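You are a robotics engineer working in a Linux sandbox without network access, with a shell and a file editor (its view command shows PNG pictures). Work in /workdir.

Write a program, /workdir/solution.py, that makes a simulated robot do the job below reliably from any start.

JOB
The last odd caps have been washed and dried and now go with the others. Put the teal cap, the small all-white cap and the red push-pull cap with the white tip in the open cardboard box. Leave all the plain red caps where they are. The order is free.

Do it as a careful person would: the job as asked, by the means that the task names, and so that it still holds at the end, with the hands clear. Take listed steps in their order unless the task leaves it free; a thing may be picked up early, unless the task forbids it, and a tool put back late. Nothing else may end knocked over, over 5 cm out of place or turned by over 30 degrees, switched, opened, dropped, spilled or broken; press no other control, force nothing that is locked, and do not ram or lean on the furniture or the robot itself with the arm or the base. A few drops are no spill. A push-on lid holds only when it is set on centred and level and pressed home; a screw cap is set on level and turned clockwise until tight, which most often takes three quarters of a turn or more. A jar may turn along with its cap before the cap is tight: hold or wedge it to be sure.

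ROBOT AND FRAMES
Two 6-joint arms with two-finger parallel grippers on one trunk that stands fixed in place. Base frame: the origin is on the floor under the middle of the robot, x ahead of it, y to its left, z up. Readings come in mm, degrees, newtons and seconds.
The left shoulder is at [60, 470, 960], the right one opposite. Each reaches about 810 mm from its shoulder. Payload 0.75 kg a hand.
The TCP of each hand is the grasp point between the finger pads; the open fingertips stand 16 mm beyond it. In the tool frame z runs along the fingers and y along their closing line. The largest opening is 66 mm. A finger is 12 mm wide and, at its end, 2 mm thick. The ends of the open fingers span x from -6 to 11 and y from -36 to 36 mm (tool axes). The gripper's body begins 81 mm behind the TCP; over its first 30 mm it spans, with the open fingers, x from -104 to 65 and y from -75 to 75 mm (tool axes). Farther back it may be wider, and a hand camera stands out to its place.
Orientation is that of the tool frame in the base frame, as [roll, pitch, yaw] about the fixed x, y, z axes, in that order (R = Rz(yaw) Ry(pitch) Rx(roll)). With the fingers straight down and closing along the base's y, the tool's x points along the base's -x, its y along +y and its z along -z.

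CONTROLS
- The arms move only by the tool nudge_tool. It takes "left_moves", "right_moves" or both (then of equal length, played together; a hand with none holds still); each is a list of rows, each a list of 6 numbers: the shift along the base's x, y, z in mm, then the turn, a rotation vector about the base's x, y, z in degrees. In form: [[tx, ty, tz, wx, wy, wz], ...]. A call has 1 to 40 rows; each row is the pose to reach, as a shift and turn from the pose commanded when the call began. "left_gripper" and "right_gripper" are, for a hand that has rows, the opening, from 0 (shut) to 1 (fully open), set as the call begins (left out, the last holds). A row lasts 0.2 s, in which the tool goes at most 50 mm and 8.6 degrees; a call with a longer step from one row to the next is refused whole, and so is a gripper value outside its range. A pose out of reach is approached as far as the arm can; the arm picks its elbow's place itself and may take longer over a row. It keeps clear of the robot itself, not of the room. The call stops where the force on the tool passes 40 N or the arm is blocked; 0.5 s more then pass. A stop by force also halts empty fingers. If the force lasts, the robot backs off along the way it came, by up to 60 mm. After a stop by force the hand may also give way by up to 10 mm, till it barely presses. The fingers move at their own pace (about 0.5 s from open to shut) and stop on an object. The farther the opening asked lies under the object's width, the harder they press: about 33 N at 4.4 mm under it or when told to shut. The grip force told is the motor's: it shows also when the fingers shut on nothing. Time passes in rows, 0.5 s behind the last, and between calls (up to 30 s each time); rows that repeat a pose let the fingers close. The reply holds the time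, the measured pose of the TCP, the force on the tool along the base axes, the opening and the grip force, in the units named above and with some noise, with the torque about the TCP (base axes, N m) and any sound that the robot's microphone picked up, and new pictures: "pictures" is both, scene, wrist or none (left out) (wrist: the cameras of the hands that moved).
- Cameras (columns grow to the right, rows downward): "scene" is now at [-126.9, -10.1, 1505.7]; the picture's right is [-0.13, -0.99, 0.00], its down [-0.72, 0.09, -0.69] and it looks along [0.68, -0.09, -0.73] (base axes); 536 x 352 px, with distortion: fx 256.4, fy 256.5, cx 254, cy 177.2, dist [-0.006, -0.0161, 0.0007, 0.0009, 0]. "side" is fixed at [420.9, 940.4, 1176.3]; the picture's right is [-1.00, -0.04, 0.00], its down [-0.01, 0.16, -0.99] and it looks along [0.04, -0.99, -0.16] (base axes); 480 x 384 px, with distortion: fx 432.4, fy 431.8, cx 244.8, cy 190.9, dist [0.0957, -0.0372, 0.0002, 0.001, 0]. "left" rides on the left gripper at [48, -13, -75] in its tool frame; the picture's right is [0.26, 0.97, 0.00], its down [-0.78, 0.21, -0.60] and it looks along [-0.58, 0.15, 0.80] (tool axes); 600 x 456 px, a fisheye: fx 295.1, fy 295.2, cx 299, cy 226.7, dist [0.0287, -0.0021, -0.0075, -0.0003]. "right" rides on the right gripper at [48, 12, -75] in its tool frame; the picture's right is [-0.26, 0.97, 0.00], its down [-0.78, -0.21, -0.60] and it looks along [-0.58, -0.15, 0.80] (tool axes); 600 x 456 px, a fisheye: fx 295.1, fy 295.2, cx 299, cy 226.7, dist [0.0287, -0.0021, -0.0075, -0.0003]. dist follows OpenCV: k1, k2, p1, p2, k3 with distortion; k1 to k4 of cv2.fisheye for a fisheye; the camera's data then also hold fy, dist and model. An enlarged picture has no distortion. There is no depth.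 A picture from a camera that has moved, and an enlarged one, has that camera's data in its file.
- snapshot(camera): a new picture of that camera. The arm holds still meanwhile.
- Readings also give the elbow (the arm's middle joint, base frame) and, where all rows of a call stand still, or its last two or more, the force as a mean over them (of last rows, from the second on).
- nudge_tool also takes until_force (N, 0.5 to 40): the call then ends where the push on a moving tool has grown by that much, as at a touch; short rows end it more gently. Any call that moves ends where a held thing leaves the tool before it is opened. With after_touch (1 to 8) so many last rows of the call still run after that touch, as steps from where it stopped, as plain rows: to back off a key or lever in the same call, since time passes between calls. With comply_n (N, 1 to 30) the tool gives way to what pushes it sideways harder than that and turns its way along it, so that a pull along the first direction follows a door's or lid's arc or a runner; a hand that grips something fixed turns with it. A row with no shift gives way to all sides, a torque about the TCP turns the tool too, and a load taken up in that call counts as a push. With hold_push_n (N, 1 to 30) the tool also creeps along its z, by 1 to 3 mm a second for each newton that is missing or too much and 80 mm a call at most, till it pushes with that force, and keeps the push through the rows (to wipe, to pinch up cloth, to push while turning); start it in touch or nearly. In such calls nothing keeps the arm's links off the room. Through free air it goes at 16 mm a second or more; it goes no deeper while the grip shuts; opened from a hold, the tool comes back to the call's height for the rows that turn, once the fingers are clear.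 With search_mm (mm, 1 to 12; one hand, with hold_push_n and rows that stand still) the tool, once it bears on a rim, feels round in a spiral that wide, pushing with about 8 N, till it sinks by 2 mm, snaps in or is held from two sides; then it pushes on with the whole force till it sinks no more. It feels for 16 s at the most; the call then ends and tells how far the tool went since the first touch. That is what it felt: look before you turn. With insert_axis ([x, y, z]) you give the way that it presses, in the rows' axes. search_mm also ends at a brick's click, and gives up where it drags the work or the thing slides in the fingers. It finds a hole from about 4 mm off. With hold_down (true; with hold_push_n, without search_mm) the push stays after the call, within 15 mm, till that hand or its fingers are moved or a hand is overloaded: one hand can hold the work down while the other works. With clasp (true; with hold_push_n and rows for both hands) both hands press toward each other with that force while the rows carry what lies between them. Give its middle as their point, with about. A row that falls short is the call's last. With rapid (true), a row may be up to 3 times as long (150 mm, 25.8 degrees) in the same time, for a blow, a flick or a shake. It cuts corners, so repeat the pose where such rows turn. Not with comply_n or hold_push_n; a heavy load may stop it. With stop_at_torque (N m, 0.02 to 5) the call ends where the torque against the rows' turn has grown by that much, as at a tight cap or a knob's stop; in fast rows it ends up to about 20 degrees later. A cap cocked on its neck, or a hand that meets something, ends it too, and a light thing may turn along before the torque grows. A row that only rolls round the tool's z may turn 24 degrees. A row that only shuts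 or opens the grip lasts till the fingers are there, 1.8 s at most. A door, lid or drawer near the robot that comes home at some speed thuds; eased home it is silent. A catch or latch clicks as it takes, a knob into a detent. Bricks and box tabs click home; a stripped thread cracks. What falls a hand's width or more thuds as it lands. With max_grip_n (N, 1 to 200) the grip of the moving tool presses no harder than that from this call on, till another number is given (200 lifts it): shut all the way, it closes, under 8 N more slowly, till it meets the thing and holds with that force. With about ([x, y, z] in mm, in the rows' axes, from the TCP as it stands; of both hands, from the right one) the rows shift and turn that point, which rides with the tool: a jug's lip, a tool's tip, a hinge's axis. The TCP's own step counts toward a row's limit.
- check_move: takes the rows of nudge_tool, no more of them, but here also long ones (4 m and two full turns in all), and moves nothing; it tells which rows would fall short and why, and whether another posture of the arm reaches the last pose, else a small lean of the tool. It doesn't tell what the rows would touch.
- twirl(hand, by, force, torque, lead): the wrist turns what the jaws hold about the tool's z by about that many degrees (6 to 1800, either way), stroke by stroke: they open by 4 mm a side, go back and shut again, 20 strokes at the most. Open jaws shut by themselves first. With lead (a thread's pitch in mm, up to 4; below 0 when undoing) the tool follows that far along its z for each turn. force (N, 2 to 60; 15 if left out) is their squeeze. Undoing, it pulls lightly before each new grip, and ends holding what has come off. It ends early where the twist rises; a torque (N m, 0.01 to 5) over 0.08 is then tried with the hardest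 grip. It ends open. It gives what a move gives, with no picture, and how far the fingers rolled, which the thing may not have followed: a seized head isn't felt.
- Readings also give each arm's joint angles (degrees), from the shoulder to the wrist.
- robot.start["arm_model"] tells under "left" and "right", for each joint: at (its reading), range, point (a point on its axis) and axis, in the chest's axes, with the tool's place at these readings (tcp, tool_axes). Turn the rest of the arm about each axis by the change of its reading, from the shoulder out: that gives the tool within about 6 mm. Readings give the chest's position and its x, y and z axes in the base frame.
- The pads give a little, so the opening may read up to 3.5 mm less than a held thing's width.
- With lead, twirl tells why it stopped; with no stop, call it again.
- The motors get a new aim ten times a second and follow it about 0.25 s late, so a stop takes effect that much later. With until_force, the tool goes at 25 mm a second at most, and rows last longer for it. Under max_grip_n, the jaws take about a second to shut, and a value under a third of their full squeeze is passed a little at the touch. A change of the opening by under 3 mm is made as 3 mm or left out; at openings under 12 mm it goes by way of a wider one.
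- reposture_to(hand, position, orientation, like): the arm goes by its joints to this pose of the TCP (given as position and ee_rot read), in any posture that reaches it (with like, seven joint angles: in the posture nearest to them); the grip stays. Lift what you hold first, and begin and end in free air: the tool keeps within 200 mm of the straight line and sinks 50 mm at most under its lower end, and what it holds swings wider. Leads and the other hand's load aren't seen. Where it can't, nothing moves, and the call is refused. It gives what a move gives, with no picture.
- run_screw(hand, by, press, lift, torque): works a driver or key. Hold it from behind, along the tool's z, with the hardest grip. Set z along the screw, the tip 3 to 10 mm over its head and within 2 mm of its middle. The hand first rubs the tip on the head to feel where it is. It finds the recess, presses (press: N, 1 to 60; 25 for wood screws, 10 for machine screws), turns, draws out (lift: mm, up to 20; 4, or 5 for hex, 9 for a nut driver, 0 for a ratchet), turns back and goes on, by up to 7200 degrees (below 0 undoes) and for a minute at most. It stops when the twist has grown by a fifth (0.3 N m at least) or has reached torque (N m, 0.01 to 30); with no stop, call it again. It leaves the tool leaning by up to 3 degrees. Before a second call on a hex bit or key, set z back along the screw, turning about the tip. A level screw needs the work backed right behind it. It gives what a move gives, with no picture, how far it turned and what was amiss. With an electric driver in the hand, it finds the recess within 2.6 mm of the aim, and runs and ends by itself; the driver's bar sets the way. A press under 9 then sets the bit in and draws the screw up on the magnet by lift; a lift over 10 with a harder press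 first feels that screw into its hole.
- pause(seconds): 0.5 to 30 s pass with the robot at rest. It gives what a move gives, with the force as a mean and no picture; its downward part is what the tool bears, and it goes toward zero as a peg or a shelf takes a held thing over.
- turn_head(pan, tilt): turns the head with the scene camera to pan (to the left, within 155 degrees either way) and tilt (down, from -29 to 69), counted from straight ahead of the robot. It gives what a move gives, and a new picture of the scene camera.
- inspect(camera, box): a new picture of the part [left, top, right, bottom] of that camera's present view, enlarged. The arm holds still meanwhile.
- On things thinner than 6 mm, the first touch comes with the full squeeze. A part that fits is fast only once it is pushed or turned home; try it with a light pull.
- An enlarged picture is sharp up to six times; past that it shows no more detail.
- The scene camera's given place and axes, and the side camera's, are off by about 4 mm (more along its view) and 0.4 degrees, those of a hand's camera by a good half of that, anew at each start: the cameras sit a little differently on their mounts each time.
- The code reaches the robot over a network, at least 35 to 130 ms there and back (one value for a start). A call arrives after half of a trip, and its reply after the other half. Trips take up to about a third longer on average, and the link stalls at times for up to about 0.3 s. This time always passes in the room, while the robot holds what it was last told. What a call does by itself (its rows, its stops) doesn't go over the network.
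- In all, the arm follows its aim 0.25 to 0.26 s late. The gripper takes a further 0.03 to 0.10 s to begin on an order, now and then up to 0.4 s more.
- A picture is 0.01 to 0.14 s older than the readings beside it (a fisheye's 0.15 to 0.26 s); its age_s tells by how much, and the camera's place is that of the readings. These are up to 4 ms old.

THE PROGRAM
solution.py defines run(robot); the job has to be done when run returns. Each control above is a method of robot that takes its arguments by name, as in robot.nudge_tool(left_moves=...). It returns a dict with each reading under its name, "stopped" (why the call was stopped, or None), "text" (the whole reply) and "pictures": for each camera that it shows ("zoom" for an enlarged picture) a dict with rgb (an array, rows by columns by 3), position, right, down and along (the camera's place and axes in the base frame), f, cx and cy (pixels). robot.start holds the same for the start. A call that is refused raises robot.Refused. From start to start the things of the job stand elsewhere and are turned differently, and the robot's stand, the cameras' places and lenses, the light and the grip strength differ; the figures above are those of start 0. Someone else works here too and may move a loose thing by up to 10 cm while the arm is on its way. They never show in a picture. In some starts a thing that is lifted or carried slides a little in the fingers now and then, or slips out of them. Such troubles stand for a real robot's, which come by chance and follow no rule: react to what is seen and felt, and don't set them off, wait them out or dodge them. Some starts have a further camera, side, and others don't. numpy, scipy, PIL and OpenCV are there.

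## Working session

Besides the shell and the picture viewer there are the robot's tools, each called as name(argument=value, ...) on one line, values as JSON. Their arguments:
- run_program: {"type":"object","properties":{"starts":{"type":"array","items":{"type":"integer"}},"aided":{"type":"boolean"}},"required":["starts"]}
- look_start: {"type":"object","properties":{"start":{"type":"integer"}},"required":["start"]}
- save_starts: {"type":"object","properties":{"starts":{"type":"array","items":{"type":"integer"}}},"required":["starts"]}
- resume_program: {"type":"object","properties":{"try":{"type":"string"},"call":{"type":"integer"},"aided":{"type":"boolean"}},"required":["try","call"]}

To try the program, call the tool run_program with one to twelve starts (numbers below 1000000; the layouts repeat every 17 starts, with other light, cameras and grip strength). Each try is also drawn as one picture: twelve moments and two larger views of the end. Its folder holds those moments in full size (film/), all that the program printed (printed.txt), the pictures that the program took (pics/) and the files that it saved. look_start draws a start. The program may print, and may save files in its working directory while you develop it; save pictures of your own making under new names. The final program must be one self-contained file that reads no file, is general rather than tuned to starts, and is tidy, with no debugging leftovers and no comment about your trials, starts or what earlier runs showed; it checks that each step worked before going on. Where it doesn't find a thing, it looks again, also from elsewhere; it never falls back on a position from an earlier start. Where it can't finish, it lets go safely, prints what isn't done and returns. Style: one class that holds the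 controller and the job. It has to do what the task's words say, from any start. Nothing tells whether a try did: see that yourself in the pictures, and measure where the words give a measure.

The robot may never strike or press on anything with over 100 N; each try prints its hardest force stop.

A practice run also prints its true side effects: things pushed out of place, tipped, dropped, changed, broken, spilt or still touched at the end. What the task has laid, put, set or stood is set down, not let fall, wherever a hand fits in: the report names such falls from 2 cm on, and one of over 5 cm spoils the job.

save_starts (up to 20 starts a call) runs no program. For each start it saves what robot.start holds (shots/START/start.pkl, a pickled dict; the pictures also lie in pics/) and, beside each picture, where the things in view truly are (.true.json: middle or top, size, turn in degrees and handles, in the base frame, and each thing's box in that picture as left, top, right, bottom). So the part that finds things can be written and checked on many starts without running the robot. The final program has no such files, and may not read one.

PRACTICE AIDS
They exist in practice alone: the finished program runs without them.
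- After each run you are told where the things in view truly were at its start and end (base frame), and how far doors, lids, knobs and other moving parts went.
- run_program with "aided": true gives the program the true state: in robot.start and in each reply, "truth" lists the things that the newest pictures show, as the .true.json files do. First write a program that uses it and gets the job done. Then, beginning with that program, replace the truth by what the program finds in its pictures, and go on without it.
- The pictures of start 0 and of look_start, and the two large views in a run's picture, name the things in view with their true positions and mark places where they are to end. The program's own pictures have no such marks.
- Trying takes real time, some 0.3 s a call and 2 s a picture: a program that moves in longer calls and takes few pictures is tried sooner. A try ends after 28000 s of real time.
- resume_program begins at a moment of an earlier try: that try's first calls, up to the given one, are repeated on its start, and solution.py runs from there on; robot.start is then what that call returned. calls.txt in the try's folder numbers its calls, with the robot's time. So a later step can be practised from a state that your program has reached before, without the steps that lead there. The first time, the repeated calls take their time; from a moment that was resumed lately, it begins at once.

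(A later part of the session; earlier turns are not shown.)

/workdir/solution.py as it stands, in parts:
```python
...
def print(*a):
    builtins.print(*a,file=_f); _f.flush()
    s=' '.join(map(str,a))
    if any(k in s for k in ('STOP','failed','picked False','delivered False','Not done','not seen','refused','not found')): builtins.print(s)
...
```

```bash
cd /workdir && wc -l sol/main.py && sed -n 1,330p sol/main.py
```

```text
851 sol/main.py
"""Put the teal cap, the all-white cap and the push-pull cap into the open cardboard box.

The box and the caps are found by fitting their edges to enlarged pictures. A cap is approached along the
fingers while the hand camera measures it against the fingertips. The arms cannot reach down into the tall box,
so the hand lets go as low as it fits, over bare floor, and then looks in. Units are mm and degrees.
"""
from types import SimpleNamespace

import cv2
import numpy as np
from scipy.spatial.transform import Rotation

UP = np.array([0.0, 0.0, 1.0])
HANDS = {"left": 1, "right": -1}

# A cap is a solid of revolution: rows of (height, radius) from its open end.
WHITE, TEAL, PUSH_PULL, PLAIN = "all-white cap", "teal cap", "push-pull cap", "plain red cap"
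WANTED = (PUSH_PULL, TEAL, WHITE)
PROFILES = {
    PUSH_PULL: np.array([[0, 13.8], [20.5, 13.8], [25.2, 8.3], [38.8, 9.0]]),
    PLAIN: np.array([[0, 12.6], [18.3, 11.6], [19.4, 10.6]]),
    TEAL: np.array([[0, 12.6], [18.3, 11.6], [19.4, 10.6]]),
    WHITE: np.array([[0, 12.0], [16.0, 11.7]]),
}
LENGTH = {kind: profile[-1, 0] for kind, profile in PROFILES.items()}
RADIUS = {kind: profile[0, 1] for kind, profile in PROFILES.items()}
RESTING_AXES = np.array([UP] + [[np.cos(a), np.sin(a), 0] for a in np.radians(np.arange(0, 360, 20))])

# The box in its own frame, which stands on the table. Corners: near left, near right, far right, far left.
BOX_FOOT = np.array([[-97, 134, 0], [-112, -159, 0], [94, -160, 0], [107, 130, 0]], float)
BOX_RIM = np.array([[-80, 140, 288], [-90, -126, 290], [112, -139, 287], [125, 137, 287]], float)
BOX_OUTLINE = np.array([*BOX_FOOT[:2], *BOX_RIM[1:], [33, 166, 288], BOX_RIM[0], BOX_FOOT[0]])
FLOOR_EDGE = np.array([[-70, 130, 4], [103, 126, 4], [94, -100, 4]], float)
FLOOR_SPOTS = np.mgrid[-90:95:3, -150:125:3, 4:5].reshape(3, -1).T
BOX_HEIGHT, FLAP_WIDTH = 295.0, 28.0

# The hand in the tool frame. A finger's y counts from its pad; balls are (x, y, z, radius).
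FULL_OPENING, RELEASE_OPENING = 66.0, 46.0
FINGERTIP, TIP_HALF_WIDTH = np.array([3.0, 0.0, 16.0]), 5.0
FINGER_EDGE = np.array([[12.1, 9.7, -4], [7.9, 1.4, 16], [7.9, 0, 16], [-1.8, 0, 16], [-4.4, 0, -4]])
FINGER_BALLS = np.array([
    [2, 1, 12, 4], [4, 1, 12, 4], [-2, 2, 0, 5], [8, 2, 0, 5], [-6, 6, -15, 7], [12, 6, -15, 7],
    [-10, 11, -32, 10], [16, 11, -32, 10], [-12, 15, -50, 12], [21, 15, -50, 12], [2, 16, -66, 14]], float)
BODY_BALLS = np.array(
    [[x, y, -85, 17] for x in (-18, 18) for y in (-32, 0, 32)]
    + [[x, y, -85, 15] for x in (-10, 10) for y in (-63, 63)]
    + [[52, y, -77, 14] for y in (-12, 12)]
    + [[x, y, z, 21] for x, z in ((-68, -119), (-91, -107)) for y in (-8, 8)]
    + [[0, 0, -120, 32], [-5, 0, -160, 38], [0, 0, -200, 36]], float)

# The arm's joints: shoulder yaw, shoulder pitch, elbow, forearm roll, wrist pitch, wrist roll.
JOINT_LOW = np.array([-120, -70, 22, -130, 12, -168])
JOINT_HIGH = np.array([120, 78, 160, 130, 122, 168])
JOINT_LAG = np.array([0.1, 0.95, 0.3, 0.0, 0.1, 0.0])
FOREARM_TO_TOOL = np.array([[0.0, 0.0, 1.0], [0.0, 1.0, 0.0], [-1.0, 0.0, 0.0]])
FOREARM_RADIUS = 45.0
TRUNK_CORNER = np.array([180.0, 835.0])
HOME = np.array([240.0, 0.0, 210.0])
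TILT_ERROR = 0.08

# Seeing: the faintest edge that counts, how dim white may look against a picture's bright parts (a hand shades
# what its camera sees), and the least matches (0 to 1) that are believed.
FAINT_EDGE = 0.01
DIMMEST_WHITE = {"scene": 0.6, "left": 0.35, "right": 0.35}
BOX_MATCH, CANDIDATE_MATCH, EXPECTED_MATCH, CAP_MATCH, SURE_MATCH = 0.11, 0.4, 0.43, 0.48, 0.63

# Moving: steps per row, and the stops of an approach as (way left to the grasp, radius searched for the cap).
BRISK, GENTLE = 30.0, 12.0
APPROACH = ((80, 36), (35, 10), (10, 4))
TIP_HEIGHT, TIP_OVERSHOOT, BACK_OFF = 5.0, 6.0, 25.0
MOST_ATTEMPTS, MOST_MISSES = 16, 4


class CapPacker:
    """Sees the box and the caps, moves the arms, and carries the job through."""

    def __init__(self, robot):
        self.robot = robot
        self.state = robot.start
        self.random = np.random.default_rng(0)
        self.casts = {camera: self.colour_cast(picture) for camera, picture in robot.start["pictures"].items()}
        self.head = self.view_of("scene", robot.start["pictures"]["scene"])
        self.box = None  # x, y, height of the table, yaw
        self.misses = []  # grasps that failed
        self.lifted, self.released, self.packed = set(), set(), set()  # taken up, let go over the box, seen in it
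        self.floor_seen, self.floor_red = np.zeros((2, len(FLOOR_SPOTS)), bool)
        self.landed = np.zeros((0, 3))  # where the packed caps lie, in the box's frame
        self.arms = {}
        for hand in HANDS:
            model = robot.start["arm_model"][hand]
            shoulder, elbow, wrist = (np.array(model["point"][i]) for i in (1, 3, 5))
            self.arms[hand] = SimpleNamespace(
                shoulder=shoulder + robot.start["chest position"], upper=np.linalg.norm(elbow - shoulder),
                fore=np.linalg.norm(wrist - elbow), tool=np.linalg.norm(model["tcp"] - wrist), shut=False)
            self.reset_aim(hand)

    # The job

    def run(self):
        """Do the job, leave the hands clear and tell how it stands."""
        try:
            if self.find_box():
                self.pack_caps()
            else:
                print("The cardboard box was not found.")
        except self.robot.Refused as refusal:
            print("The robot refused a call:", refusal)
        for hand in HANDS:
            self.park(hand)
        for kind in WANTED:
            if kind in self.packed:
                print(f"The {kind} is in the box.")
            elif kind in self.released:
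                print(f"The {kind} was let go over the box, but was not seen inside it.")
            else:
                print(f"Not done: the {kind} is not in the box.")

    def pack_caps(self):
        """Map the floor of the box, then fetch one cap after the other, looking afresh before each attempt."""
        for hand in HANDS:
            if not self.floor_seen.any():
                self.look_inside(hand)
                self.park(hand)
        for _ in range(MOST_ATTEMPTS):
            grasp = None if self.packed.issuperset(WANTED) else self.next_grasp()
            if grasp is None:
                return
            try:
                if self.pick(grasp) and self.deliver(grasp):
                    self.look_inside(grasp.hand)
                else:
                    self.misses.append(grasp)
            finally:
                self.let_go(grasp)
            self.park(grasp.hand)

    def next_grasp(self):
        """The best grasp of a cap that is still to be packed, or None if no look shows one."""
        for caps in self.searches():
            wanted = [cap for cap in caps if cap.kind in WANTED]
            releases = {hand: self.plan_release(hand) for hand in HANDS if wanted}
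            grasps = [self.plan_grasp(hand, cap, caps) for hand in releases if releases[hand] for cap in wanted]
            if any(grasps):
                return max(filter(None, grasps), key=lambda grasp: grasp.merit + 0.2 * releases[grasp.hand].merit
                           - 200 * max(SURE_MATCH - grasp.cap.match, 0))
        return None

    def misses_at(self, kind, place):
        """The grasps that failed on such a cap at this place."""
        return [miss for miss in self.misses if miss.cap.kind == kind and np.linalg.norm(miss.cap.middle - place) < 12]

    def searches(self):
        """Yield the caps in front of the box; then, while one is missing, those seen farther out and by the hands."""
        self.box_stayed()
        yield self.survey("scene", [-170, -40, 0])
        for hand in HANDS:
            if self.lifted - self.packed:
                self.look_inside(hand)
                self.park(hand)
        if (self.packed | self.released).issuperset(WANTED):
            return
        for side in HANDS.values():
            yield self.survey("scene", [-130, 280 * side, 0])
        for hand, side in HANDS.items():
            post = self.overhead(self.box_to_base([-200, 280 * side, 0]))
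            there = self.swing(hand, post, self.tool_axes(-20 * side, 15))
            caps = self.survey(hand, [-80, 200 * side, 0]) if there else []
            self.park(hand)
            yield caps

    def pick(self, grasp):
        """Approach the cap, correcting the aim at each stop, and grip it. True if it is held."""
        hand, axes, cap = grasp.hand, grasp.axes, grasp.cap
        self.released.discard(cap.kind)
        self.set_opening(hand, grasp.opening)
        hover = self.grasp_point(cap, axes) - APPROACH[0][0] * axes[:, 2]
        if not (self.swing(hand, self.overhead(hover), axes) and self.box_stayed() and self.slide(hand, hover, axes)):
            return False
        for (_, reach), (way_left, _) in zip(APPROACH, APPROACH[1:] + ((0, 0),)):
            cap = self.sight(hand, cap, reach)
            if cap is None:
                return False
            grasp.cap.axis, grasp.point = cap.axis, self.grasp_point(cap, axes)
            lies_askew = abs(axes[:, 1] @ cap.axis) > 0.5
            if lies_askew and not self.misses_at(cap.kind, grasp.cap.middle):
                return False
            if not self.slide(hand, grasp.point - way_left * axes[:, 2], axes, GENTLE, 2 + way_left / 10):
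                return False
        self.set_opening(hand, 0)
        self.lifted.add(cap.kind)
        length, width = LENGTH[cap.kind], 2 * RADIUS[cap.kind]
        return min(length, width) - 5 < self.state[hand + "_finger_gap"] < max(length, width) + 3

    def deliver(self, grasp):
        """Carry the held cap to the mouth of the box and let it go there. False if it was lost or kept."""
        hand = grasp.hand
        for _ in range(4):
            release = self.plan_release(hand)
            if not (release and self.holds(hand)):
                return False
            if (self.rise(hand) and self.holds(hand)
                    and self.swing(hand, self.overhead(release.point), release.axes) and self.box_stayed()
                    and self.slide(hand, release.point, release.axes, GENTLE, 6) and self.box_stayed()
                    and self.holds(hand)):
                self.set_opening(hand, RELEASE_OPENING)
                self.released.add(grasp.cap.kind)
                return True
        return False

    def let_go(self, grasp):
        """Empty the hand. A cap that it still holds is first set down where it came from."""
        hand, axes = grasp.hand, grasp.axes
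        for _ in range(3):
            if self.holds(hand) and np.linalg.norm(self.pose(hand)[0] - grasp.point) > 10:
                foot = grasp.point - BACK_OFF * axes[:, 2]
                if self.rise(hand) and self.swing(hand, self.overhead(foot), axes) and self.slide(hand, foot, axes):
                    self.slide(hand, grasp.point, axes, GENTLE, 2)
        if self.arms[hand].shut:
            self.set_opening(hand, grasp.opening)

    def holds(self, hand):
        """Whether the fingers are shut on something."""
        return self.arms[hand].shut and self.state[hand + "_finger_gap"] > 8

    # Looking for things

    def find_box(self):
        """Find the box and the table's height, turning the head while it is not seen."""
        for pan in (None, 0, 30, -30, 60, -60):
            if pan is not None:
                self.turn_head(pan, 45)
            self.box = self.guess_box(self.head)
            for hand in HANDS:
                self.park(hand)
            self.box, match = self.measure_box(self.box[None], 2)
            if match > BOX_MATCH:
                return True
        return False

    def box_stayed(self):
        """Check that the box still stands where it stood. If it was moved, take its new place."""
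        shifts = np.mgrid[-110:111:10, -110:111:10, 0:1, -20:21:10].reshape(4, -1).T
        box, match = self.measure_box(self.box + shifts, 0)
        if match < BOX_MATCH or np.linalg.norm((box - self.box) * [1, 1, 0, 3]) < 12:
            return True
        self.box = box
        return False

    def measure_box(self, poses, rise):
        """Fit the box's outline to an enlarged picture from the head."""
        view = self.enlarge("scene", self.box[:3] + BOX_HEIGHT / 2 * UP, 300)
        return self.fit_border(view, self.brownness(view), BOX_OUTLINE, poses, rise)

    def survey(self, camera, offset):
        """The caps on the table round a place that is given in the box's frame."""
        place = self.box_to_base(offset)
        view = self.enlarge(camera, place, 300)
        behind_box = np.zeros(view.rgb.shape[:2], np.float32)
        corners = self.pixels(view, self.box_to_base(np.vstack([BOX_FOOT, BOX_RIM])))
        cv2.fillConvexPoly(behind_box, cv2.convexHull(corners.astype(np.int32)), 1)
        spots = place + np.mgrid[-200:201:3, -300:301:3, 0:1].reshape(3, -1).T
        spots = spots[self.sample(behind_box, self.pixels(view, spots[:, None]))[:, 0] == 0]
        kinds = [kind for kind in PROFILES if kind not in self.packed]
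        caps = self.find_caps(view, spots, kinds, lambda near: self.enlarge(camera, near, 150))
        self.lifted -= {cap.kind for cap in caps if cap.match > SURE_MATCH}
        return caps

    def find_caps(self, view, spots, kinds, close_up):
        """The best cap of each wanted kind, and any plain ones, on these spots. Earlier kinds mask later ones."""
        caps = []
        for kind in kinds:
            found = []
            for near in self.cap_candidates(view, kind, spots):
                ray = self.unit(near - view.eye)
                masked = any(np.linalg.norm(np.cross(cap.middle - view.eye, ray)) < 19 for cap in caps)
                if masked or len(self.misses_at(kind, near)) >= MOST_MISSES:
                    continue
                cap = self.recognise(close_up(near), kind, near, RESTING_AXES, 8, 5)
                if cap.match > CAP_MATCH:
                    cap.middle += ray * (spots[0, 2] + self.rest_height(kind, cap.axis) - cap.middle[2]) / ray[2]
                    found.append(cap)
                    if kind in WANTED and cap.match > SURE_MATCH:
                        break
            caps += sorted(found, key=lambda cap: cap.match)[-1:] if kind in WANTED else found
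        return caps

    def sight(self, hand, cap, reach):
        """Measure a cap from close by, relative to the fingers as the same picture shows them. None if it is gone."""
        point, axes = self.pose(hand)
        view = self.enlarge(hand, point + axes @ FINGERTIP, 52)
        edge = FINGER_EDGE + [0, self.state[hand + "_finger_gap"] / 2, 0]
        points, strokes = self.strokes_along([edge @ axes.T, edge * [1, -1, 1] @ axes.T], 2)
        shift = np.zeros(3)
        for blur in (5, 2):
            shift, _ = self.climb(lambda shifts: self.edge_match(view, blur, point + points + shifts[:, None], strokes),
                                  shift, np.full(3, 0.4 * blur))
        view.eye -= shift
        first_look = reach == APPROACH[0][1]
        cap = self.recognise(view, cap.kind, cap.middle, RESTING_AXES if first_look else [cap.axis], reach, reach / 2)
        return cap if cap.match > (CAP_MATCH if first_look else EXPECTED_MATCH) else None

    def look_inside(self, hand):
        """Look at the floor of the box: note where it is bare and which of the wanted caps lie on it."""
        lookout = self.plan_lookout(hand)
        if not (lookout and self.rise(hand) and self.set_opening(hand, FULL_OPENING) and self.swing(hand, *lookout)):
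            return
        view = self.enlarge(hand, self.box[:3], 200)
        shifts = np.mgrid[-50:51:5, -50:51:5, 0:1, -6:7:3].reshape(4, -1).T
        seen, _ = self.fit_border(view, np.maximum(self.brownness(view), 0.22), FLOOR_EDGE, self.box + shifts, 0)
        turn = Rotation.from_euler("z", seen[3], degrees=True).as_matrix()
        view.eye, view.axes = (view.eye - seen[:3]) @ turn, view.axes @ turn
        self.read_floor(view)

    def read_floor(self, view):
        """Update the floor's map and the packed caps from a view that is given in the box's frame."""
        pixels = self.pixels(view, FLOOR_SPOTS[:, None] + 8 * UP)
        blob = cv2.getStructuringElement(cv2.MORPH_ELLIPSE, (11, 11))
        red = cv2.morphologyEx(self.colour_mask(view, PLAIN), cv2.MORPH_OPEN, blob)
        self.floor_red |= self.sample(red, pixels)[:, 0] > 0.5
        self.floor_seen |= self.sample(self.brownness(view), pixels)[:, 0] > 0.08
        caps = self.find_caps(view, FLOOR_SPOTS, WANTED, lambda near: view)
        self.landed = np.reshape([cap.middle for cap in caps], (-1, 3))
        self.packed |= self.lifted & {cap.kind for cap in caps}

    # Cameras

    def turn_head(self, pan, tilt):
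        """Turn the head and keep its new picture."""
        self.head = self.view_of("scene", self.robot.turn_head(pan=float(pan), tilt=float(tilt))["pictures"]["scene"])
```

```bash
cd /workdir && sed -n 330,900p sol/main.py
```

```text
    def enlarge(self, camera, point, radius):
        """An enlarged view of what lies within the radius of a point. The head turns to it if need be."""
        if camera in HANDS:
            (now, axes_now), (then, axes_then) = self.pose(camera), self.pose(camera, self.robot.start)
            whole = self.view_of(camera, self.robot.start["pictures"][camera])
            local = whole.axes @ (then + axes_then @ axes_now.T @ (point - now) - whole.eye)
            depth = np.linalg.norm(local) * np.sinc(np.arccos(self.unit(local)[2]) / np.pi)
        else:
            x, y, z = ray = self.unit(point - self.head.eye)
            if ray @ self.head.axes[2] < np.cos(np.radians(28)):
                self.turn_head(np.degrees(np.arctan2(y, x)), np.clip(-np.degrees(np.arcsin(z)), 0, 65))
            whole = self.head
            local = whole.axes @ (point - whole.eye)
            depth = local[2]
        size = np.array(whole.rgb.shape[1::-1])
        middle = np.clip(whole.centre + whole.focal * local[:2] / depth, 20, size - 20)
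        half = whole.focal * radius / depth
        part = np.r_[np.maximum(middle - half, 0), np.minimum(middle + half, size)]
        return self.view_of(camera, self.robot.inspect(camera=camera, box=part.tolist())["pictures"]["zoom"])

    @staticmethod
    def colour_cast(picture):
        """The tint that a camera gives to white, from the bright but not dazzled parts of a picture."""
        colours = picture["rgb"].reshape(-1, 3).astype(np.float32)
        colours = colours[colours.max(1) < 248]
        white = colours[colours.min(1) >= np.percentile(colours.min(1), 85)].mean(0) + 1
        return white / white.mean()

    def view_of(self, camera, picture):
        """A picture in true colours with its pinhole camera, and a store for what is derived from it."""
        return SimpleNamespace(
            rgb=picture["rgb"].astype(np.float32) / self.casts[camera], camera=camera,
            eye=np.array(picture["position"], float), focal=picture["f"],
            axes=np.array([picture["right"], picture["down"], picture["along"]], float),
            centre=np.array([picture["cx"], picture["cy"]]), fields={})

    @staticmethod
    def pixels(view, points):
        """Where points appear in a view."""
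        local = (points - view.eye) @ view.axes.T
        return local[..., :2] / np.maximum(local[..., 2:], 1.0) * view.focal + view.centre

    @staticmethod
    def sample(image, pixels):
        """An image's values at rows of pixels, zero outside it."""
        rows = pixels.astype(np.float32)
        return np.concatenate([cv2.remap(image, rows[i:i + 30000], None, cv2.INTER_LINEAR)
                               for i in range(0, len(rows), 30000)])

    # Fitting shapes to pictures

    @staticmethod
    def unit(vectors):
        """The vectors scaled to length one."""
        return vectors / np.linalg.norm(vectors, axis=-1, keepdims=True)

    def climb(self, score, start, spread, rounds=8, count=160):
        """The best-scoring parameters near the start and their score, by rounds of ever closer random trials."""
        best, spread = np.array(start, float), np.diag(np.square(spread))
        for _ in range(rounds):
            trials = np.vstack([best, self.random.multivariate_normal(best, spread, count)])
            scores = score(trials)
            elite = trials[np.argsort(-scores)[:count // 10]]
            best, spread = elite[0], 0.15 * spread + (elite - elite[0]).T @ (elite - elite[0]) / len(elite)
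        return best, scores.max()

    @staticmethod
    def strokes_along(lines, step):
        """Cut polylines into short strokes: their middles and their vectors."""
        points, strokes = [], []
        for line in lines:
            for start, end in zip(line, line[1:]):
                count = int(np.linalg.norm(end - start) / step) + 1
                points.append(np.linspace(start, end, 2 * count + 1)[1::2])
                strokes.append(np.tile((end - start) / count, (count, 1)))
        return np.vstack(points), np.vstack(strokes)

    @staticmethod
    def edge_field(view, blur):
        """The direction of the edge at each pixel as a doubled angle; faint edges count nearly like strong ones."""
        blur = max(round(blur, 1), 0.8)
        if blur not in view.fields:
            shade = cv2.GaussianBlur(np.log(view.rgb + 25), (0, 0), blur)
            across, down = (cv2.Sobel(shade, -1, x, 1 - x, scale=blur / 8) for x in (1, 0))
            field = np.stack([(down ** 2 - across ** 2).mean(2), (-2 * across * down).mean(2)], -1)
            strength = np.sqrt((across ** 2 + down ** 2).mean(2))[..., None] + 1e-9
            view.fields[blur] = field / (strength * (strength + FAINT_EDGE))
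        return view.fields[blur]

    def edge_match(self, view, blur, points, strokes):
        """For each row of strokes, how well they run along the picture's edges."""
        at = self.pixels(view, points)
        x, y = np.moveaxis(self.pixels(view, points + strokes / 100) - at, -1, 0)
        length = np.hypot(x, y) + 1e-9
        field = self.sample(self.edge_field(view, blur), at)
        return ((field[..., 0] * (x * x - y * y) + field[..., 1] * 2 * x * y) / length).sum(1) / length.sum(1)

    @staticmethod
    def brownness(view):
        """How much each pixel looks like cardboard."""
        red, green, blue = cv2.split(view.rgb)
        return np.clip(np.minimum(red - blue, 2 * (green - blue)) / (red + 20), 0, 0.5)

    def border_match(self, view, image, blur, line, poses):
        """For each pose of the box, how much higher the image is to the left of one of its lines than to the right."""
        points, strokes = self.strokes_along([line], 25)
        turns = Rotation.from_euler("z", -poses[:, 3:], degrees=True).as_matrix()
        at = self.pixels(view, points @ turns + poses[:, None, :3])
        run = self.pixels(view, (points + strokes / 100) @ turns + poses[:, None, :3]) - at
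        length = np.linalg.norm(run, axis=-1) + 1e-9
        aside = run[..., ::-1] * [1, -1] * (1.2 * blur / length[..., None])
        image = cv2.GaussianBlur(image, (0, 0), blur)
        return np.average(self.sample(image, at + aside) - self.sample(image, at - aside), 1, length)

    def fit_border(self, view, image, line, poses, rise):
        """Refine the best of these poses of the box; rise is how freely its height may change. Gives pose and match."""
        scale = view.focal / np.linalg.norm(poses[0, :3] - view.eye)
        pose = poses[self.border_match(view, image, 6 * scale, line, poses).argmax()]
        towards = (pose[:3] - view.eye) / (pose[2] - view.eye[2])
        moves = np.array([[1, 0, 0, 0], [0, 1, 0, 0], np.r_[rise * towards, 0], [0, 0, 0, 0.6]])
        for blur in (5, 2):
            step, match = self.climb(
                lambda steps: self.border_match(view, image, max(blur * scale, 1), line, pose + steps @ moves),
                np.zeros(4), np.full(4, blur), rounds=12)
            pose = pose + step @ moves
        return pose, match

    def guess_box(self, view):
        """The pose of the box that best explains the brownest patch of a whole picture."""
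        brown = self.brownness(view)
        patch = cv2.GaussianBlur(brown, (0, 0), view.focal / 14) - cv2.GaussianBlur(brown, (0, 0), view.focal / 5)
        row, column = np.unravel_index(patch.argmax(), patch.shape)
        x, y, table, yaw = np.mgrid[-24:25:3, -24:25:3, 630:841:30, -30:31:10].reshape(4, -1)
        rays = np.c_[np.c_[column + x, row + y] - view.centre, np.full(len(x), view.focal)] @ view.axes
        middles = view.eye + rays * ((table + BOX_HEIGHT / 2 - view.eye[2]) / rays[:, 2])[:, None]
        return self.fit_border(view, brown, BOX_OUTLINE, np.c_[middles[:, :2], table, yaw], 3)[0]

    @staticmethod
    def colour_mask(view, kind):
        """One where the picture has the colour of such a cap's body."""
        if kind not in view.fields:
            red, green, blue = cv2.split(cv2.GaussianBlur(view.rgb, (0, 0), 1.5))
            most, least = np.max([red, green, blue], 0), np.min([red, green, blue], 0)
            if kind == WHITE:
                mask = (least > 0.76 * most) & (most > DIMMEST_WHITE[view.camera] * np.percentile(most, 90))
            elif kind == TEAL:
                mask = red < 0.78 * np.minimum(green, blue) - 3
            else:
                mask = np.maximum(green, blue) < 0.55 * red - 3
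            view.fields[kind] = mask.astype(np.float32)
        return view.fields[kind]

    def coloured(self, view, kind, points):
        """One for each point that is seen in the colour of such a cap's body."""
        pixels = self.pixels(view, points).reshape(-1, 1, 2)
        return self.sample(self.colour_mask(view, kind), pixels).reshape(points.shape[:-1])

    @staticmethod
    def outline(profile, middles, axes, eye, count):
        """The edges that a cap shows to the eye in each pose: its visible rims, then its flanks, as strokes."""
        heights, radii = profile[:, 0] - profile[-1, 0] / 2, profile[:, 1]
        along = ((eye - middles) * axes).sum(1, keepdims=True)
        front = eye - middles - along * axes
        distance = np.linalg.norm(front, axis=1, keepdims=True)
        frames = np.stack([front / distance, np.cross(axes, front / distance), axes], 1)
        normals = np.vstack([[0, -1], np.diff(profile, axis=0) * [1, -1], [0, 1]])
        angles = (np.arange(count) + 0.5) * 2 * np.pi / count
        cos, sin = np.cos(angles), np.sin(angles)
        points, strokes = [], []
        for i, (height, radius) in enumerate(zip(heights, radii)):
            facing = [out * (distance * cos - radius) + up * (along - height) > 0 for out, up in normals[i:i + 2]]
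            seen = facing[0] | facing[1] if np.linalg.det(normals[i:i + 2]) > 0 else facing[0] & facing[1]
            points.append(np.tile(np.c_[radius * cos, radius * sin, np.full(count, height)], (len(seen), 1, 1)))
            strokes.append(seen[..., None] * np.c_[-sin, cos, np.zeros(count)] * radius * 2 * np.pi / count)
        for i, (out, up) in enumerate(normals[1:-1]):
            cos = (out * radii[i] - up * (along - heights[i])) / (out * distance)
            seen = np.abs(cos) < 1
            steps = int(np.hypot(out, up) * count / 80) + 1
            for side in (-1, 1):
                outward = np.stack([cos, side * np.sqrt(seen * (1 - cos ** 2)), np.zeros_like(cos)], -1)
                stroke = np.repeat(out * UP - up * outward, steps, 1) / steps
                points.append(radii[i] * outward + heights[i] * UP + np.cumsum(stroke, 1) - stroke / 2)
                strokes.append(seen[..., None] * stroke)
        return middles[:, None] + np.concatenate(points, 1) @ frames, np.concatenate(strokes, 1) @ frames

    def cap_match(self, view, kind, middles, axes, blur, count=16):
        """For each pose of a cap, how well its edges match the view; zero where its colour is wrong."""
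        axes = np.broadcast_to(axes, middles.shape)
        side = 0.8 * RADIUS[kind] * self.unit(np.cross(view.eye - middles, axes))
        front = np.cross(axes, side)
        wall = self.body_middle(kind, middles, axes) + [front, 0.6 * front + 0.8 * side, 0.6 * front - 0.8 * side]
        top = middles + axes * (LENGTH[kind] / 2 - 4)
        fits = ((self.coloured(view, kind, wall).mean(0) > 0.6)
                & (self.coloured(view, WHITE if kind == PUSH_PULL else kind, top) > 0.5))
        matches = np.zeros(len(middles))
        if fits.any():
            scale = view.focal / np.linalg.norm(middles.mean(0) - view.eye)
            edges = self.outline(PROFILES[kind], middles[fits], axes[fits], view.eye, count)
            matches[fits] = self.edge_match(view, blur * scale, *edges)
        return matches

    @staticmethod
    def body_middle(kind, middle, axis):
        """The middle of a cap's wide part."""
        return middle + axis * (PROFILES[kind][1, 0] - LENGTH[kind]) / 2

    @staticmethod
    def rest_height(kind, axis):
        """How high a cap's middle is when it stands or lies."""
        return LENGTH[kind] / 2 if abs(axis[2]) > 0.7 else RADIUS[kind]

    def cap_candidates(self, view, kind, spots):
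        """The few places over these spots where such a cap most likely stands or lies, the best first."""
        axes = RESTING_AXES if kind == PUSH_PULL else RESTING_AXES[:10]
        middles = np.array([spots + self.rest_height(kind, axis) * UP for axis in axes])
        matches = np.array([self.cap_match(view, kind, places, axis, 1.4, 12) for places, axis in zip(middles, axes)])
        candidates = []
        while len(candidates) < 5 and matches.max() > CANDIDATE_MATCH:
            candidates.append(middles.reshape(-1, 3)[matches.argmax()])
            matches[np.linalg.norm(middles - candidates[-1], axis=-1) < 20] = 0
        return candidates

    def fit_cap(self, view, kind, near, axes, reach, depth):
        """The best pose of a cap within reach of a line of sight. Several unlike axes are each given their chance."""
        ray = self.unit(near - view.eye)
        across = self.unit(np.cross(ray, view.axes[1]))
        plane = np.array([across, np.cross(ray, across)])
        grid = near + np.mgrid[-reach:reach + 1:2, -reach:reach + 1:2].reshape(2, -1).T @ plane
        matches = np.array([self.cap_match(view, kind, grid, axis, 1.2) for axis in axes])
        fits, least = [], 0.6 * matches.max()
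        while not fits or (len(fits) < 4 and matches.max() > max(least, 0)):
            pose, spot = np.unravel_index(matches.argmax(), matches.shape)
            shifts = np.vstack([plane, depth * self.unit(grid[spot] - view.eye)])
            fits.append(self.refine_cap(view, kind, grid[spot], axes[pose], shifts))
            matches[np.dot(axes, axes[pose]) > 0.7] = 0
        return max(fits, key=lambda cap: cap.match)

    def refine_cap(self, view, kind, middle, axis, shifts):
        """Shift and lean a cap till it fits best. The last of the shifts is the doubt about its distance."""
        side = self.unit(np.cross(axis, shifts[2]))
        leans = np.radians(5) * np.array([side, np.cross(axis, side)])

        def place(steps):
            return middle + steps[..., :3] @ shifts, self.unit(axis + steps[..., 3:] @ leans)

        step = np.zeros(5)
        for blur in (0.9, 0.4):
            step, match = self.climb(
                lambda steps: self.cap_match(view, kind, *place(steps), blur, 36) - 0.015 * (steps[:, 2:] ** 2).sum(1),
                step, np.full(5, 1.2 * blur))
        middle, axis = place(step)
        return SimpleNamespace(kind=kind, middle=middle, axis=axis, match=match)

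    def recognise(self, view, kind, near, axes, reach, depth):
        """The best fit of such a cap near a place. A push-pull cap does not match if a plain one fits much better."""
        cap = self.fit_cap(view, kind, near, axes, reach, depth)
        if kind == PUSH_PULL and self.fit_cap(view, PLAIN, cap.middle, axes, 10, depth).match > cap.match + 0.22:
            cap.match = 0.0
        return cap

    # Planning

    def box_to_base(self, points):
        """Points of the box's frame in the base frame."""
        return Rotation.from_euler("z", self.box[3], degrees=True).apply(points) + self.box[:3]

    def overhead(self, point):
        """The point raised to where the hand passes over the box."""
        return point + np.maximum(self.box[2] + BOX_HEIGHT + 65 - point[..., 2:], 0) * UP

    @staticmethod
    def outside_walls(points):
        """How far points of the box's frame lie outside its walls; negative within them."""
        distances = []
        for i in range(4):
            corners = np.array([BOX_FOOT[i - 1], BOX_FOOT[i], BOX_RIM[i], BOX_RIM[i - 1]])
            normal = np.cross(corners[2] - corners[0], corners[3] - corners[1])
            distances.append((points - corners.mean(0)) @ normal / np.linalg.norm(normal))
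        return np.max(distances, axis=0)

    def clearance(self, hand, joints, opening, caps=()):
        """For each posture, the gap from hand and forearm to the box, the trunk, the table and these caps."""
        points, axes, elbows = self.poses(hand, joints)
        finger = FINGER_BALLS + [0, opening / 2, 0, 0]
        balls = np.vstack([finger, finger * [1, -1, 1, 1], BODY_BALLS])
        centres = points[:, None] + balls[:, :3] @ axes.transpose(0, 2, 1)
        centres = np.concatenate([centres, np.linspace(centres[:, -1], elbows, 8, axis=1)[:, 1:]], 1)
        radii = np.r_[balls[:, 3] + TILT_ERROR * np.linalg.norm(balls[:, :3], axis=1), np.full(7, FOREARM_RADIUS)]
        local = (centres - self.box[:3]) @ Rotation.from_euler("z", self.box[3], degrees=True).as_matrix()
        wall = self.outside_walls(local)
        beside_wall = np.maximum(np.maximum(wall - 3, -wall - FLAP_WIDTH), 0)
        gaps = [np.hypot(beside_wall, np.maximum(local[..., 2] - BOX_HEIGHT, 0)),
                np.linalg.norm(np.maximum(centres[..., [0, 2]] - TRUNK_CORNER, 0), axis=-1),
                np.where(np.arange(len(radii)) < 2 * len(finger), np.inf, local[..., 2])]
        for cap in caps:
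            along = np.abs((centres - cap.middle) @ cap.axis) - LENGTH[cap.kind] / 2
            across = np.linalg.norm(np.cross(centres - cap.middle, cap.axis), axis=-1) - RADIUS[cap.kind]
            gaps.append(np.hypot(np.maximum(across, 0), np.maximum(along, 0)))
        return (np.min(gaps, axis=0) - radii).min(1)

    def room(self, hand, points, axes, opening, caps=()):
        """For each pose of the tool, its clearance (minus infinity if out of reach) and its joint angles."""
        joints = self.joints(hand, points, axes)
        reachable = np.all((joints > JOINT_LOW) & (joints < JOINT_HIGH), axis=1)
        room = np.full(len(joints), -np.inf)
        if reachable.any():
            room[reachable] = self.clearance(hand, joints[reachable], opening, caps)
        return room, joints

    def grasp_point(self, cap, axes):
        """Where the TCP goes so that the fingertips reach just past the cap's middle and stay off the table."""
        tip = self.body_middle(cap.kind, cap.middle, cap.axis) + TIP_OVERSHOOT * axes[..., 2]
        table = cap.middle[2] - self.rest_height(cap.kind, cap.axis)
        tip[..., 2] = table + TIP_HEIGHT + TIP_HALF_WIDTH * np.abs(axes[..., 2, 0])
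        return tip - axes @ FINGERTIP

    def plan_grasp(self, hand, cap, caps):
        """The direction from which this hand best takes one of the caps, or None if it has no room."""
        others = [other for other in caps if other is not cap]
        opening = 2 * RADIUS[cap.kind] + 20
        azimuth, tilt = np.mgrid[-120:121:7.5, 5:56:5].reshape(2, -1)
        axes = self.tool_axes(azimuth, tilt)
        points = self.grasp_point(cap, axes)
        stops = [(points - back * axes[..., 2], 0) for back in (0, 12, 40, 60)]
        for back, doubt in ((BACK_OFF, 0), (APPROACH[0][0], 12)):
            foot = points - back * axes[..., 2]
            stops += [(point, doubt) for point in np.linspace(foot, self.overhead(foot), 12)]
        room, ease = np.full((2, len(axes)), np.inf)
        for stop, doubt in stops:
            gaps, joints = self.room(hand, stop, axes, opening, others)
            room = np.minimum(room, gaps - doubt)
            ease = np.minimum(ease, -0.1 * np.maximum(55 - joints[:, 2], 0) - 0.03 * np.abs(joints[:, 3])
                              - 0.15 * np.maximum(25 - joints[:, 4], 0))
        misses = self.misses_at(cap.kind, cap.middle)
        seen_closest = misses[-1].cap if misses else cap
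        merit = np.minimum(room, 20) + ease - 0.15 * np.abs(tilt - 25) - 25 * np.abs(axes[..., 1] @ seen_closest.axis)
        for miss in misses:
            merit -= 8 * np.exp(-4 * np.square(axes - miss.axes).sum((1, 2)))
        best = np.argmax(np.where(room > -5, merit, -np.inf))
        if room[best] <= -5:
            return None
        return SimpleNamespace(hand=hand, cap=cap, point=points[best], axes=axes[best], opening=opening,
                               merit=merit[best])

    def plan_release(self, hand):
        """A pose at the mouth of the box, low and over floor that is far from the caps inside, or None."""
        coarse = np.all(FLOOR_SPOTS[:, :2] % 9 == 0, axis=1)
        spots = FLOOR_SPOTS[coarse]
        from_wall = -self.outside_walls(spots + 0.8 * BOX_HEIGHT * UP)
        from_red, from_landed = (np.linalg.norm(spots[:, None] - points, axis=-1).min(1, initial=enough)
                                 for points, enough in ((FLOOR_SPOTS[self.floor_red], 75), (self.landed, 40)))
        worth = from_red + 0.6 * from_landed + 0.5 * np.minimum(from_wall, 65) + 20 * self.floor_seen[coarse]
        choice = np.flatnonzero(from_wall > FLAP_WIDTH + 22)
        choice = choice[np.argsort(-worth[choice])[:120]]
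        rank, swerve, tilt, height = np.mgrid[:len(choice), -30:31:15, 30:76:7.5, -20:81:10].reshape(4, -1)
        spot = choice[rank.astype(int)]
        places = self.box_to_base(spots[spot] * [1, 1, 0])
        x, y, _ = (places - self.arms[hand].shoulder).T
        axes = self.tool_axes(np.degrees(np.arctan2(y, x)) + swerve, tilt)
        points = places + np.outer(BOX_HEIGHT + height, UP) - axes @ (FINGERTIP - TIP_OVERSHOOT * UP)
        room, _ = self.room(hand, points, axes, RELEASE_OPENING)
        room_above, joints = self.room(hand, self.overhead(points), axes, RELEASE_OPENING)
        room = np.minimum(room, room_above)
        merit = worth[spot] + 0.6 * np.minimum(room, 28) - 0.4 * height - 1.5 * np.maximum(38 - joints[:, 2], 0)
        best = np.argmax(np.where(room > 20, merit, -np.inf))
        return SimpleNamespace(point=points[best], axes=axes[best], merit=merit[best]) if room[best] > 20 else None

    def plan_lookout(self, hand):
        """A pose with the hand turned over, so that its camera looks down into the box, or None."""
        middle = self.box_to_base(BOX_RIM.mean(0))
        towards = self.unit((middle - self.arms[hand].shoulder) * [1, 1, 0])
        back, tilt, height = np.mgrid[0:121:10, 40:76:5, 70:131:15].reshape(3, -1)
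        axes = self.tool_axes(np.degrees(np.arctan2(towards[1], towards[0])), tilt, -160 * HANDS[hand])
        points = middle - np.outer(back, towards) + np.outer(height, UP)
        room, joints = self.room(hand, points, axes, FULL_OPENING)
        merit = -back - 1.5 * tilt - 0.2 * height - 2 * np.maximum(35 - joints[:, 2], 0)
        best = np.argmax(np.where(room > 35, merit, -np.inf))
        return (points[best], axes[best]) if room[best] > 35 else None

    # Kinematics

    @staticmethod
    def tool_axes(azimuth, tilt, roll=0.0):
        """The tool's axes with the fingers tilted from straight down toward the azimuth."""
        angles = np.stack(np.broadcast_arrays(azimuth, 180.0 - np.asarray(tilt), roll), -1)
        return Rotation.from_euler("ZYZ", angles, degrees=True).as_matrix()

    def joints(self, hand, points, axes):
        """The joint angles, elbow up, for poses of the tool."""
        arm = self.arms[hand]
        points = np.reshape(points, (-1, 3))
        axes = np.broadcast_to(axes, (len(points), 3, 3))
        x, y, up = (points - arm.tool * axes[:, :, 2] - arm.shoulder).T
        out = np.hypot(x, y)
        span = np.hypot(out, up)
        cosine = (arm.upper ** 2 + span ** 2 - arm.fore ** 2) / (2 * arm.upper * span)
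        upper = np.arctan2(up, out) + np.arccos(np.clip(cosine, -1, 1))
        fore = np.arctan2(up - arm.upper * np.sin(upper), out - arm.upper * np.cos(upper))
        yaw = np.arctan2(y, x)
        forearm = Rotation.from_euler("ZY", np.c_[yaw, -fore])
        wrist = (forearm.inv() * Rotation.from_matrix(axes @ FOREARM_TO_TOOL.T)).as_euler("XYX")
        return np.degrees(np.c_[yaw, np.pi / 2 - upper, upper - fore, wrist])

    def poses(self, hand, joints):
        """The TCPs, tool axes and elbows for rows of joint angles."""
        arm = self.arms[hand]
        angles = np.radians(np.reshape(joints, (-1, 6)))
        yaw, upper = angles[:, 0], np.pi / 2 - angles[:, 1]
        forearm = Rotation.from_euler("ZY", np.c_[yaw, angles[:, 2] - upper])
        elbows = arm.shoulder + Rotation.from_euler("ZY", np.c_[yaw, -upper]).apply([arm.upper, 0, 0])
        axes = (forearm * Rotation.from_euler("XYX", angles[:, 3:])).as_matrix() @ FOREARM_TO_TOOL
        return elbows + forearm.apply([arm.fore, 0, 0]) + arm.tool * axes[:, :, 2], axes, elbows

    def pose(self, hand, state=None):
        """The TCP and the tool's axes as read."""
        state = state or self.state
        turn = Rotation.from_euler("xyz", state[hand + "_ee_rot"], degrees=True)
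        return np.array(state[hand + "_position"], float), turn.as_matrix()

    def posture(self, hand):
        """The joint angles that belong to the present pose."""
        return self.joints(hand, *self.pose(hand))[0]

    # Motion. Each move tells whether it arrived.

    def park(self, hand):
        """Take the hand out of the way, in front of its shoulder."""
        home = self.arms[hand].shoulder + HOME
        for _ in range(3):
            if np.linalg.norm(self.pose(hand)[0] - home) < 50:
                return
            if self.rise(hand):
                self.swing(hand, home, self.tool_axes(0, 0))

    def rise(self, hand):
        """Lift the hand above the box. From the table it first backs off along its fingers."""
        point, axes = self.pose(hand)
        if point[2] < self.box[2] + 50:
            point = point - BACK_OFF * axes[:, 2]
            if not self.slide(hand, point, axes, GENTLE):
                return False
        return self.slide(hand, self.overhead(point), axes)

    def swing(self, hand, point, axes):
        """Go to a pose by the joints, raising the shoulder on the way as far as the box asks."""
        start, end = self.posture(hand), self.joints(hand, point, axes)[0]
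        count = int(np.abs(end - start).max() / 2) + 3
        arch = np.outer(np.sin(np.linspace(0, np.pi, count)), [0, -1, 0, 0, 0, 0])
        paths = [np.linspace(start, end, count) + lift * arch for lift in (0, 3, 6, 10, 15, 20, 28)]
        rooms = [self.clearance(hand, path, FULL_OPENING) for path in paths]
        enough = min(45, rooms[0][0], rooms[0][-1]) - 3
        path = paths[np.argmax([min(room.min(), enough) for room in rooms])]
        return self.follow(hand, path[1:], BRISK) and self.slide(hand, point, axes)

    def slide(self, hand, point, axes, step=BRISK, within=10.0):
        """Go straight to a point, and correct what the soft joints leave over."""
        for _ in range(4):
            start = self.pose(hand)[0]
            distance = np.linalg.norm(point - start)
            if distance < within:
                return True
            line = np.linspace(start, point, int(distance / 15) + 2)[1:]
            if not self.follow(hand, self.joints(hand, line, axes), step):
                return False
        return np.linalg.norm(point - self.pose(hand)[0]) < 3 * within

    def follow(self, hand, path, step):
        """Follow a path of joint angles, aiming ahead of it by the arm's sag and by each joint's friction."""
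        arm = self.arms[hand]
        path = self.resample(hand, np.vstack([self.posture(hand), path]), step)
        sag = arm.aim - path[0] - arm.heading * JOINT_LAG
        aims, farthest = [arm.aim], path[0]
        for joints in path[1:]:
            moved = joints - farthest
            arm.heading = np.where(np.abs(moved) > 0.1, np.sign(moved), arm.heading)
            farthest = np.where(moved * arm.heading > 0, joints, farthest)
            aim = joints + sag + arm.heading * JOINT_LAG
            parts = int(self.row_counts(hand, [aims[-1], aim], 46.0)[0]) + 1
            aims += list(np.linspace(aims[-1], aim, parts + 1)[1:])
        aims = aims[1:] + aims[-1:]
        return all(self.play(hand, aims[first:first + 40]) for first in range(0, len(aims), 40))

    def row_counts(self, hand, path, step):
        """How many rows of this step each piece of a path takes."""
        points, axes, _ = self.poses(hand, path)
        turns = Rotation.from_matrix(axes[1:] @ axes[:-1].transpose(0, 2, 1)).magnitude()
        shifts = np.linalg.norm(np.diff(points, axis=0), axis=1)
        return np.maximum(shifts / step, np.degrees(turns) / min(step / 4, 8.0))

    def resample(self, hand, path, step):
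        """The path in rows that ease in and out."""
        along = np.r_[0, np.cumsum(self.row_counts(hand, path, step) + 1e-6)]
        count = int(along[-1] * 1.2) + 2
        speed = np.minimum(np.minimum(np.arange(1, count + 1), np.arange(count, 0, -1)), 3)
        marks = np.r_[0, np.cumsum(speed)] / speed.sum() * along[-1]
        return np.stack([np.interp(marks, along, column) for column in path.T], 1)

    def set_opening(self, hand, width):
        """Open or shut the fingers while the arm holds still."""
        self.arms[hand].shut = width == 0
        return self.play(hand, [self.arms[hand].aim] * 4, **{hand + "_gripper": float(width / FULL_OPENING)})

    def play(self, hand, aims, **options):
        """Send rows of joint angles as one call."""
        points, axes, _ = self.poses(hand, [self.arms[hand].aim, *aims])
        turns = Rotation.from_matrix(axes[1:] @ axes[0].T).as_rotvec(degrees=True)
        rows = np.c_[points[1:] - points[0], turns].tolist()
        self.state = self.robot.nudge_tool(**{hand + "_moves": rows}, **options)
        self.arms[hand].aim = aims[-1]
        if self.state["stopped"]:
            self.reset_aim(hand)
        return not self.state["stopped"]

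    def reset_aim(self, hand):
        """Take the present pose as the commanded one, as it is at the start and after a stop."""
        self.arms[hand].aim, self.arms[hand].heading = self.posture(hand), np.zeros(6)


def run(robot):
    """Do the job with this robot."""
    CapPacker(robot).run()
```

```bash
cd /workdir && python - <<'E'
s=open('sol/main.py').read()
s=s.replace("ever closer random trials","ever closer random guesses").replace("trials = np.vstack","guesses = np.vstack").replace("score(trials)","score(guesses)").replace("elite = trials[","elite = guesses[")
open('sol/main.py','w').write(s)
E
grep -n "trial\|truth\|open(" sol/main.py; awk 'length>120' sol/main.py | wc -l; cp sol/main.py solution.py; python -c "import solution; print('ok')"; python -m pyflakes solution.py 2>/dev/null
```

```text
0
ok
```

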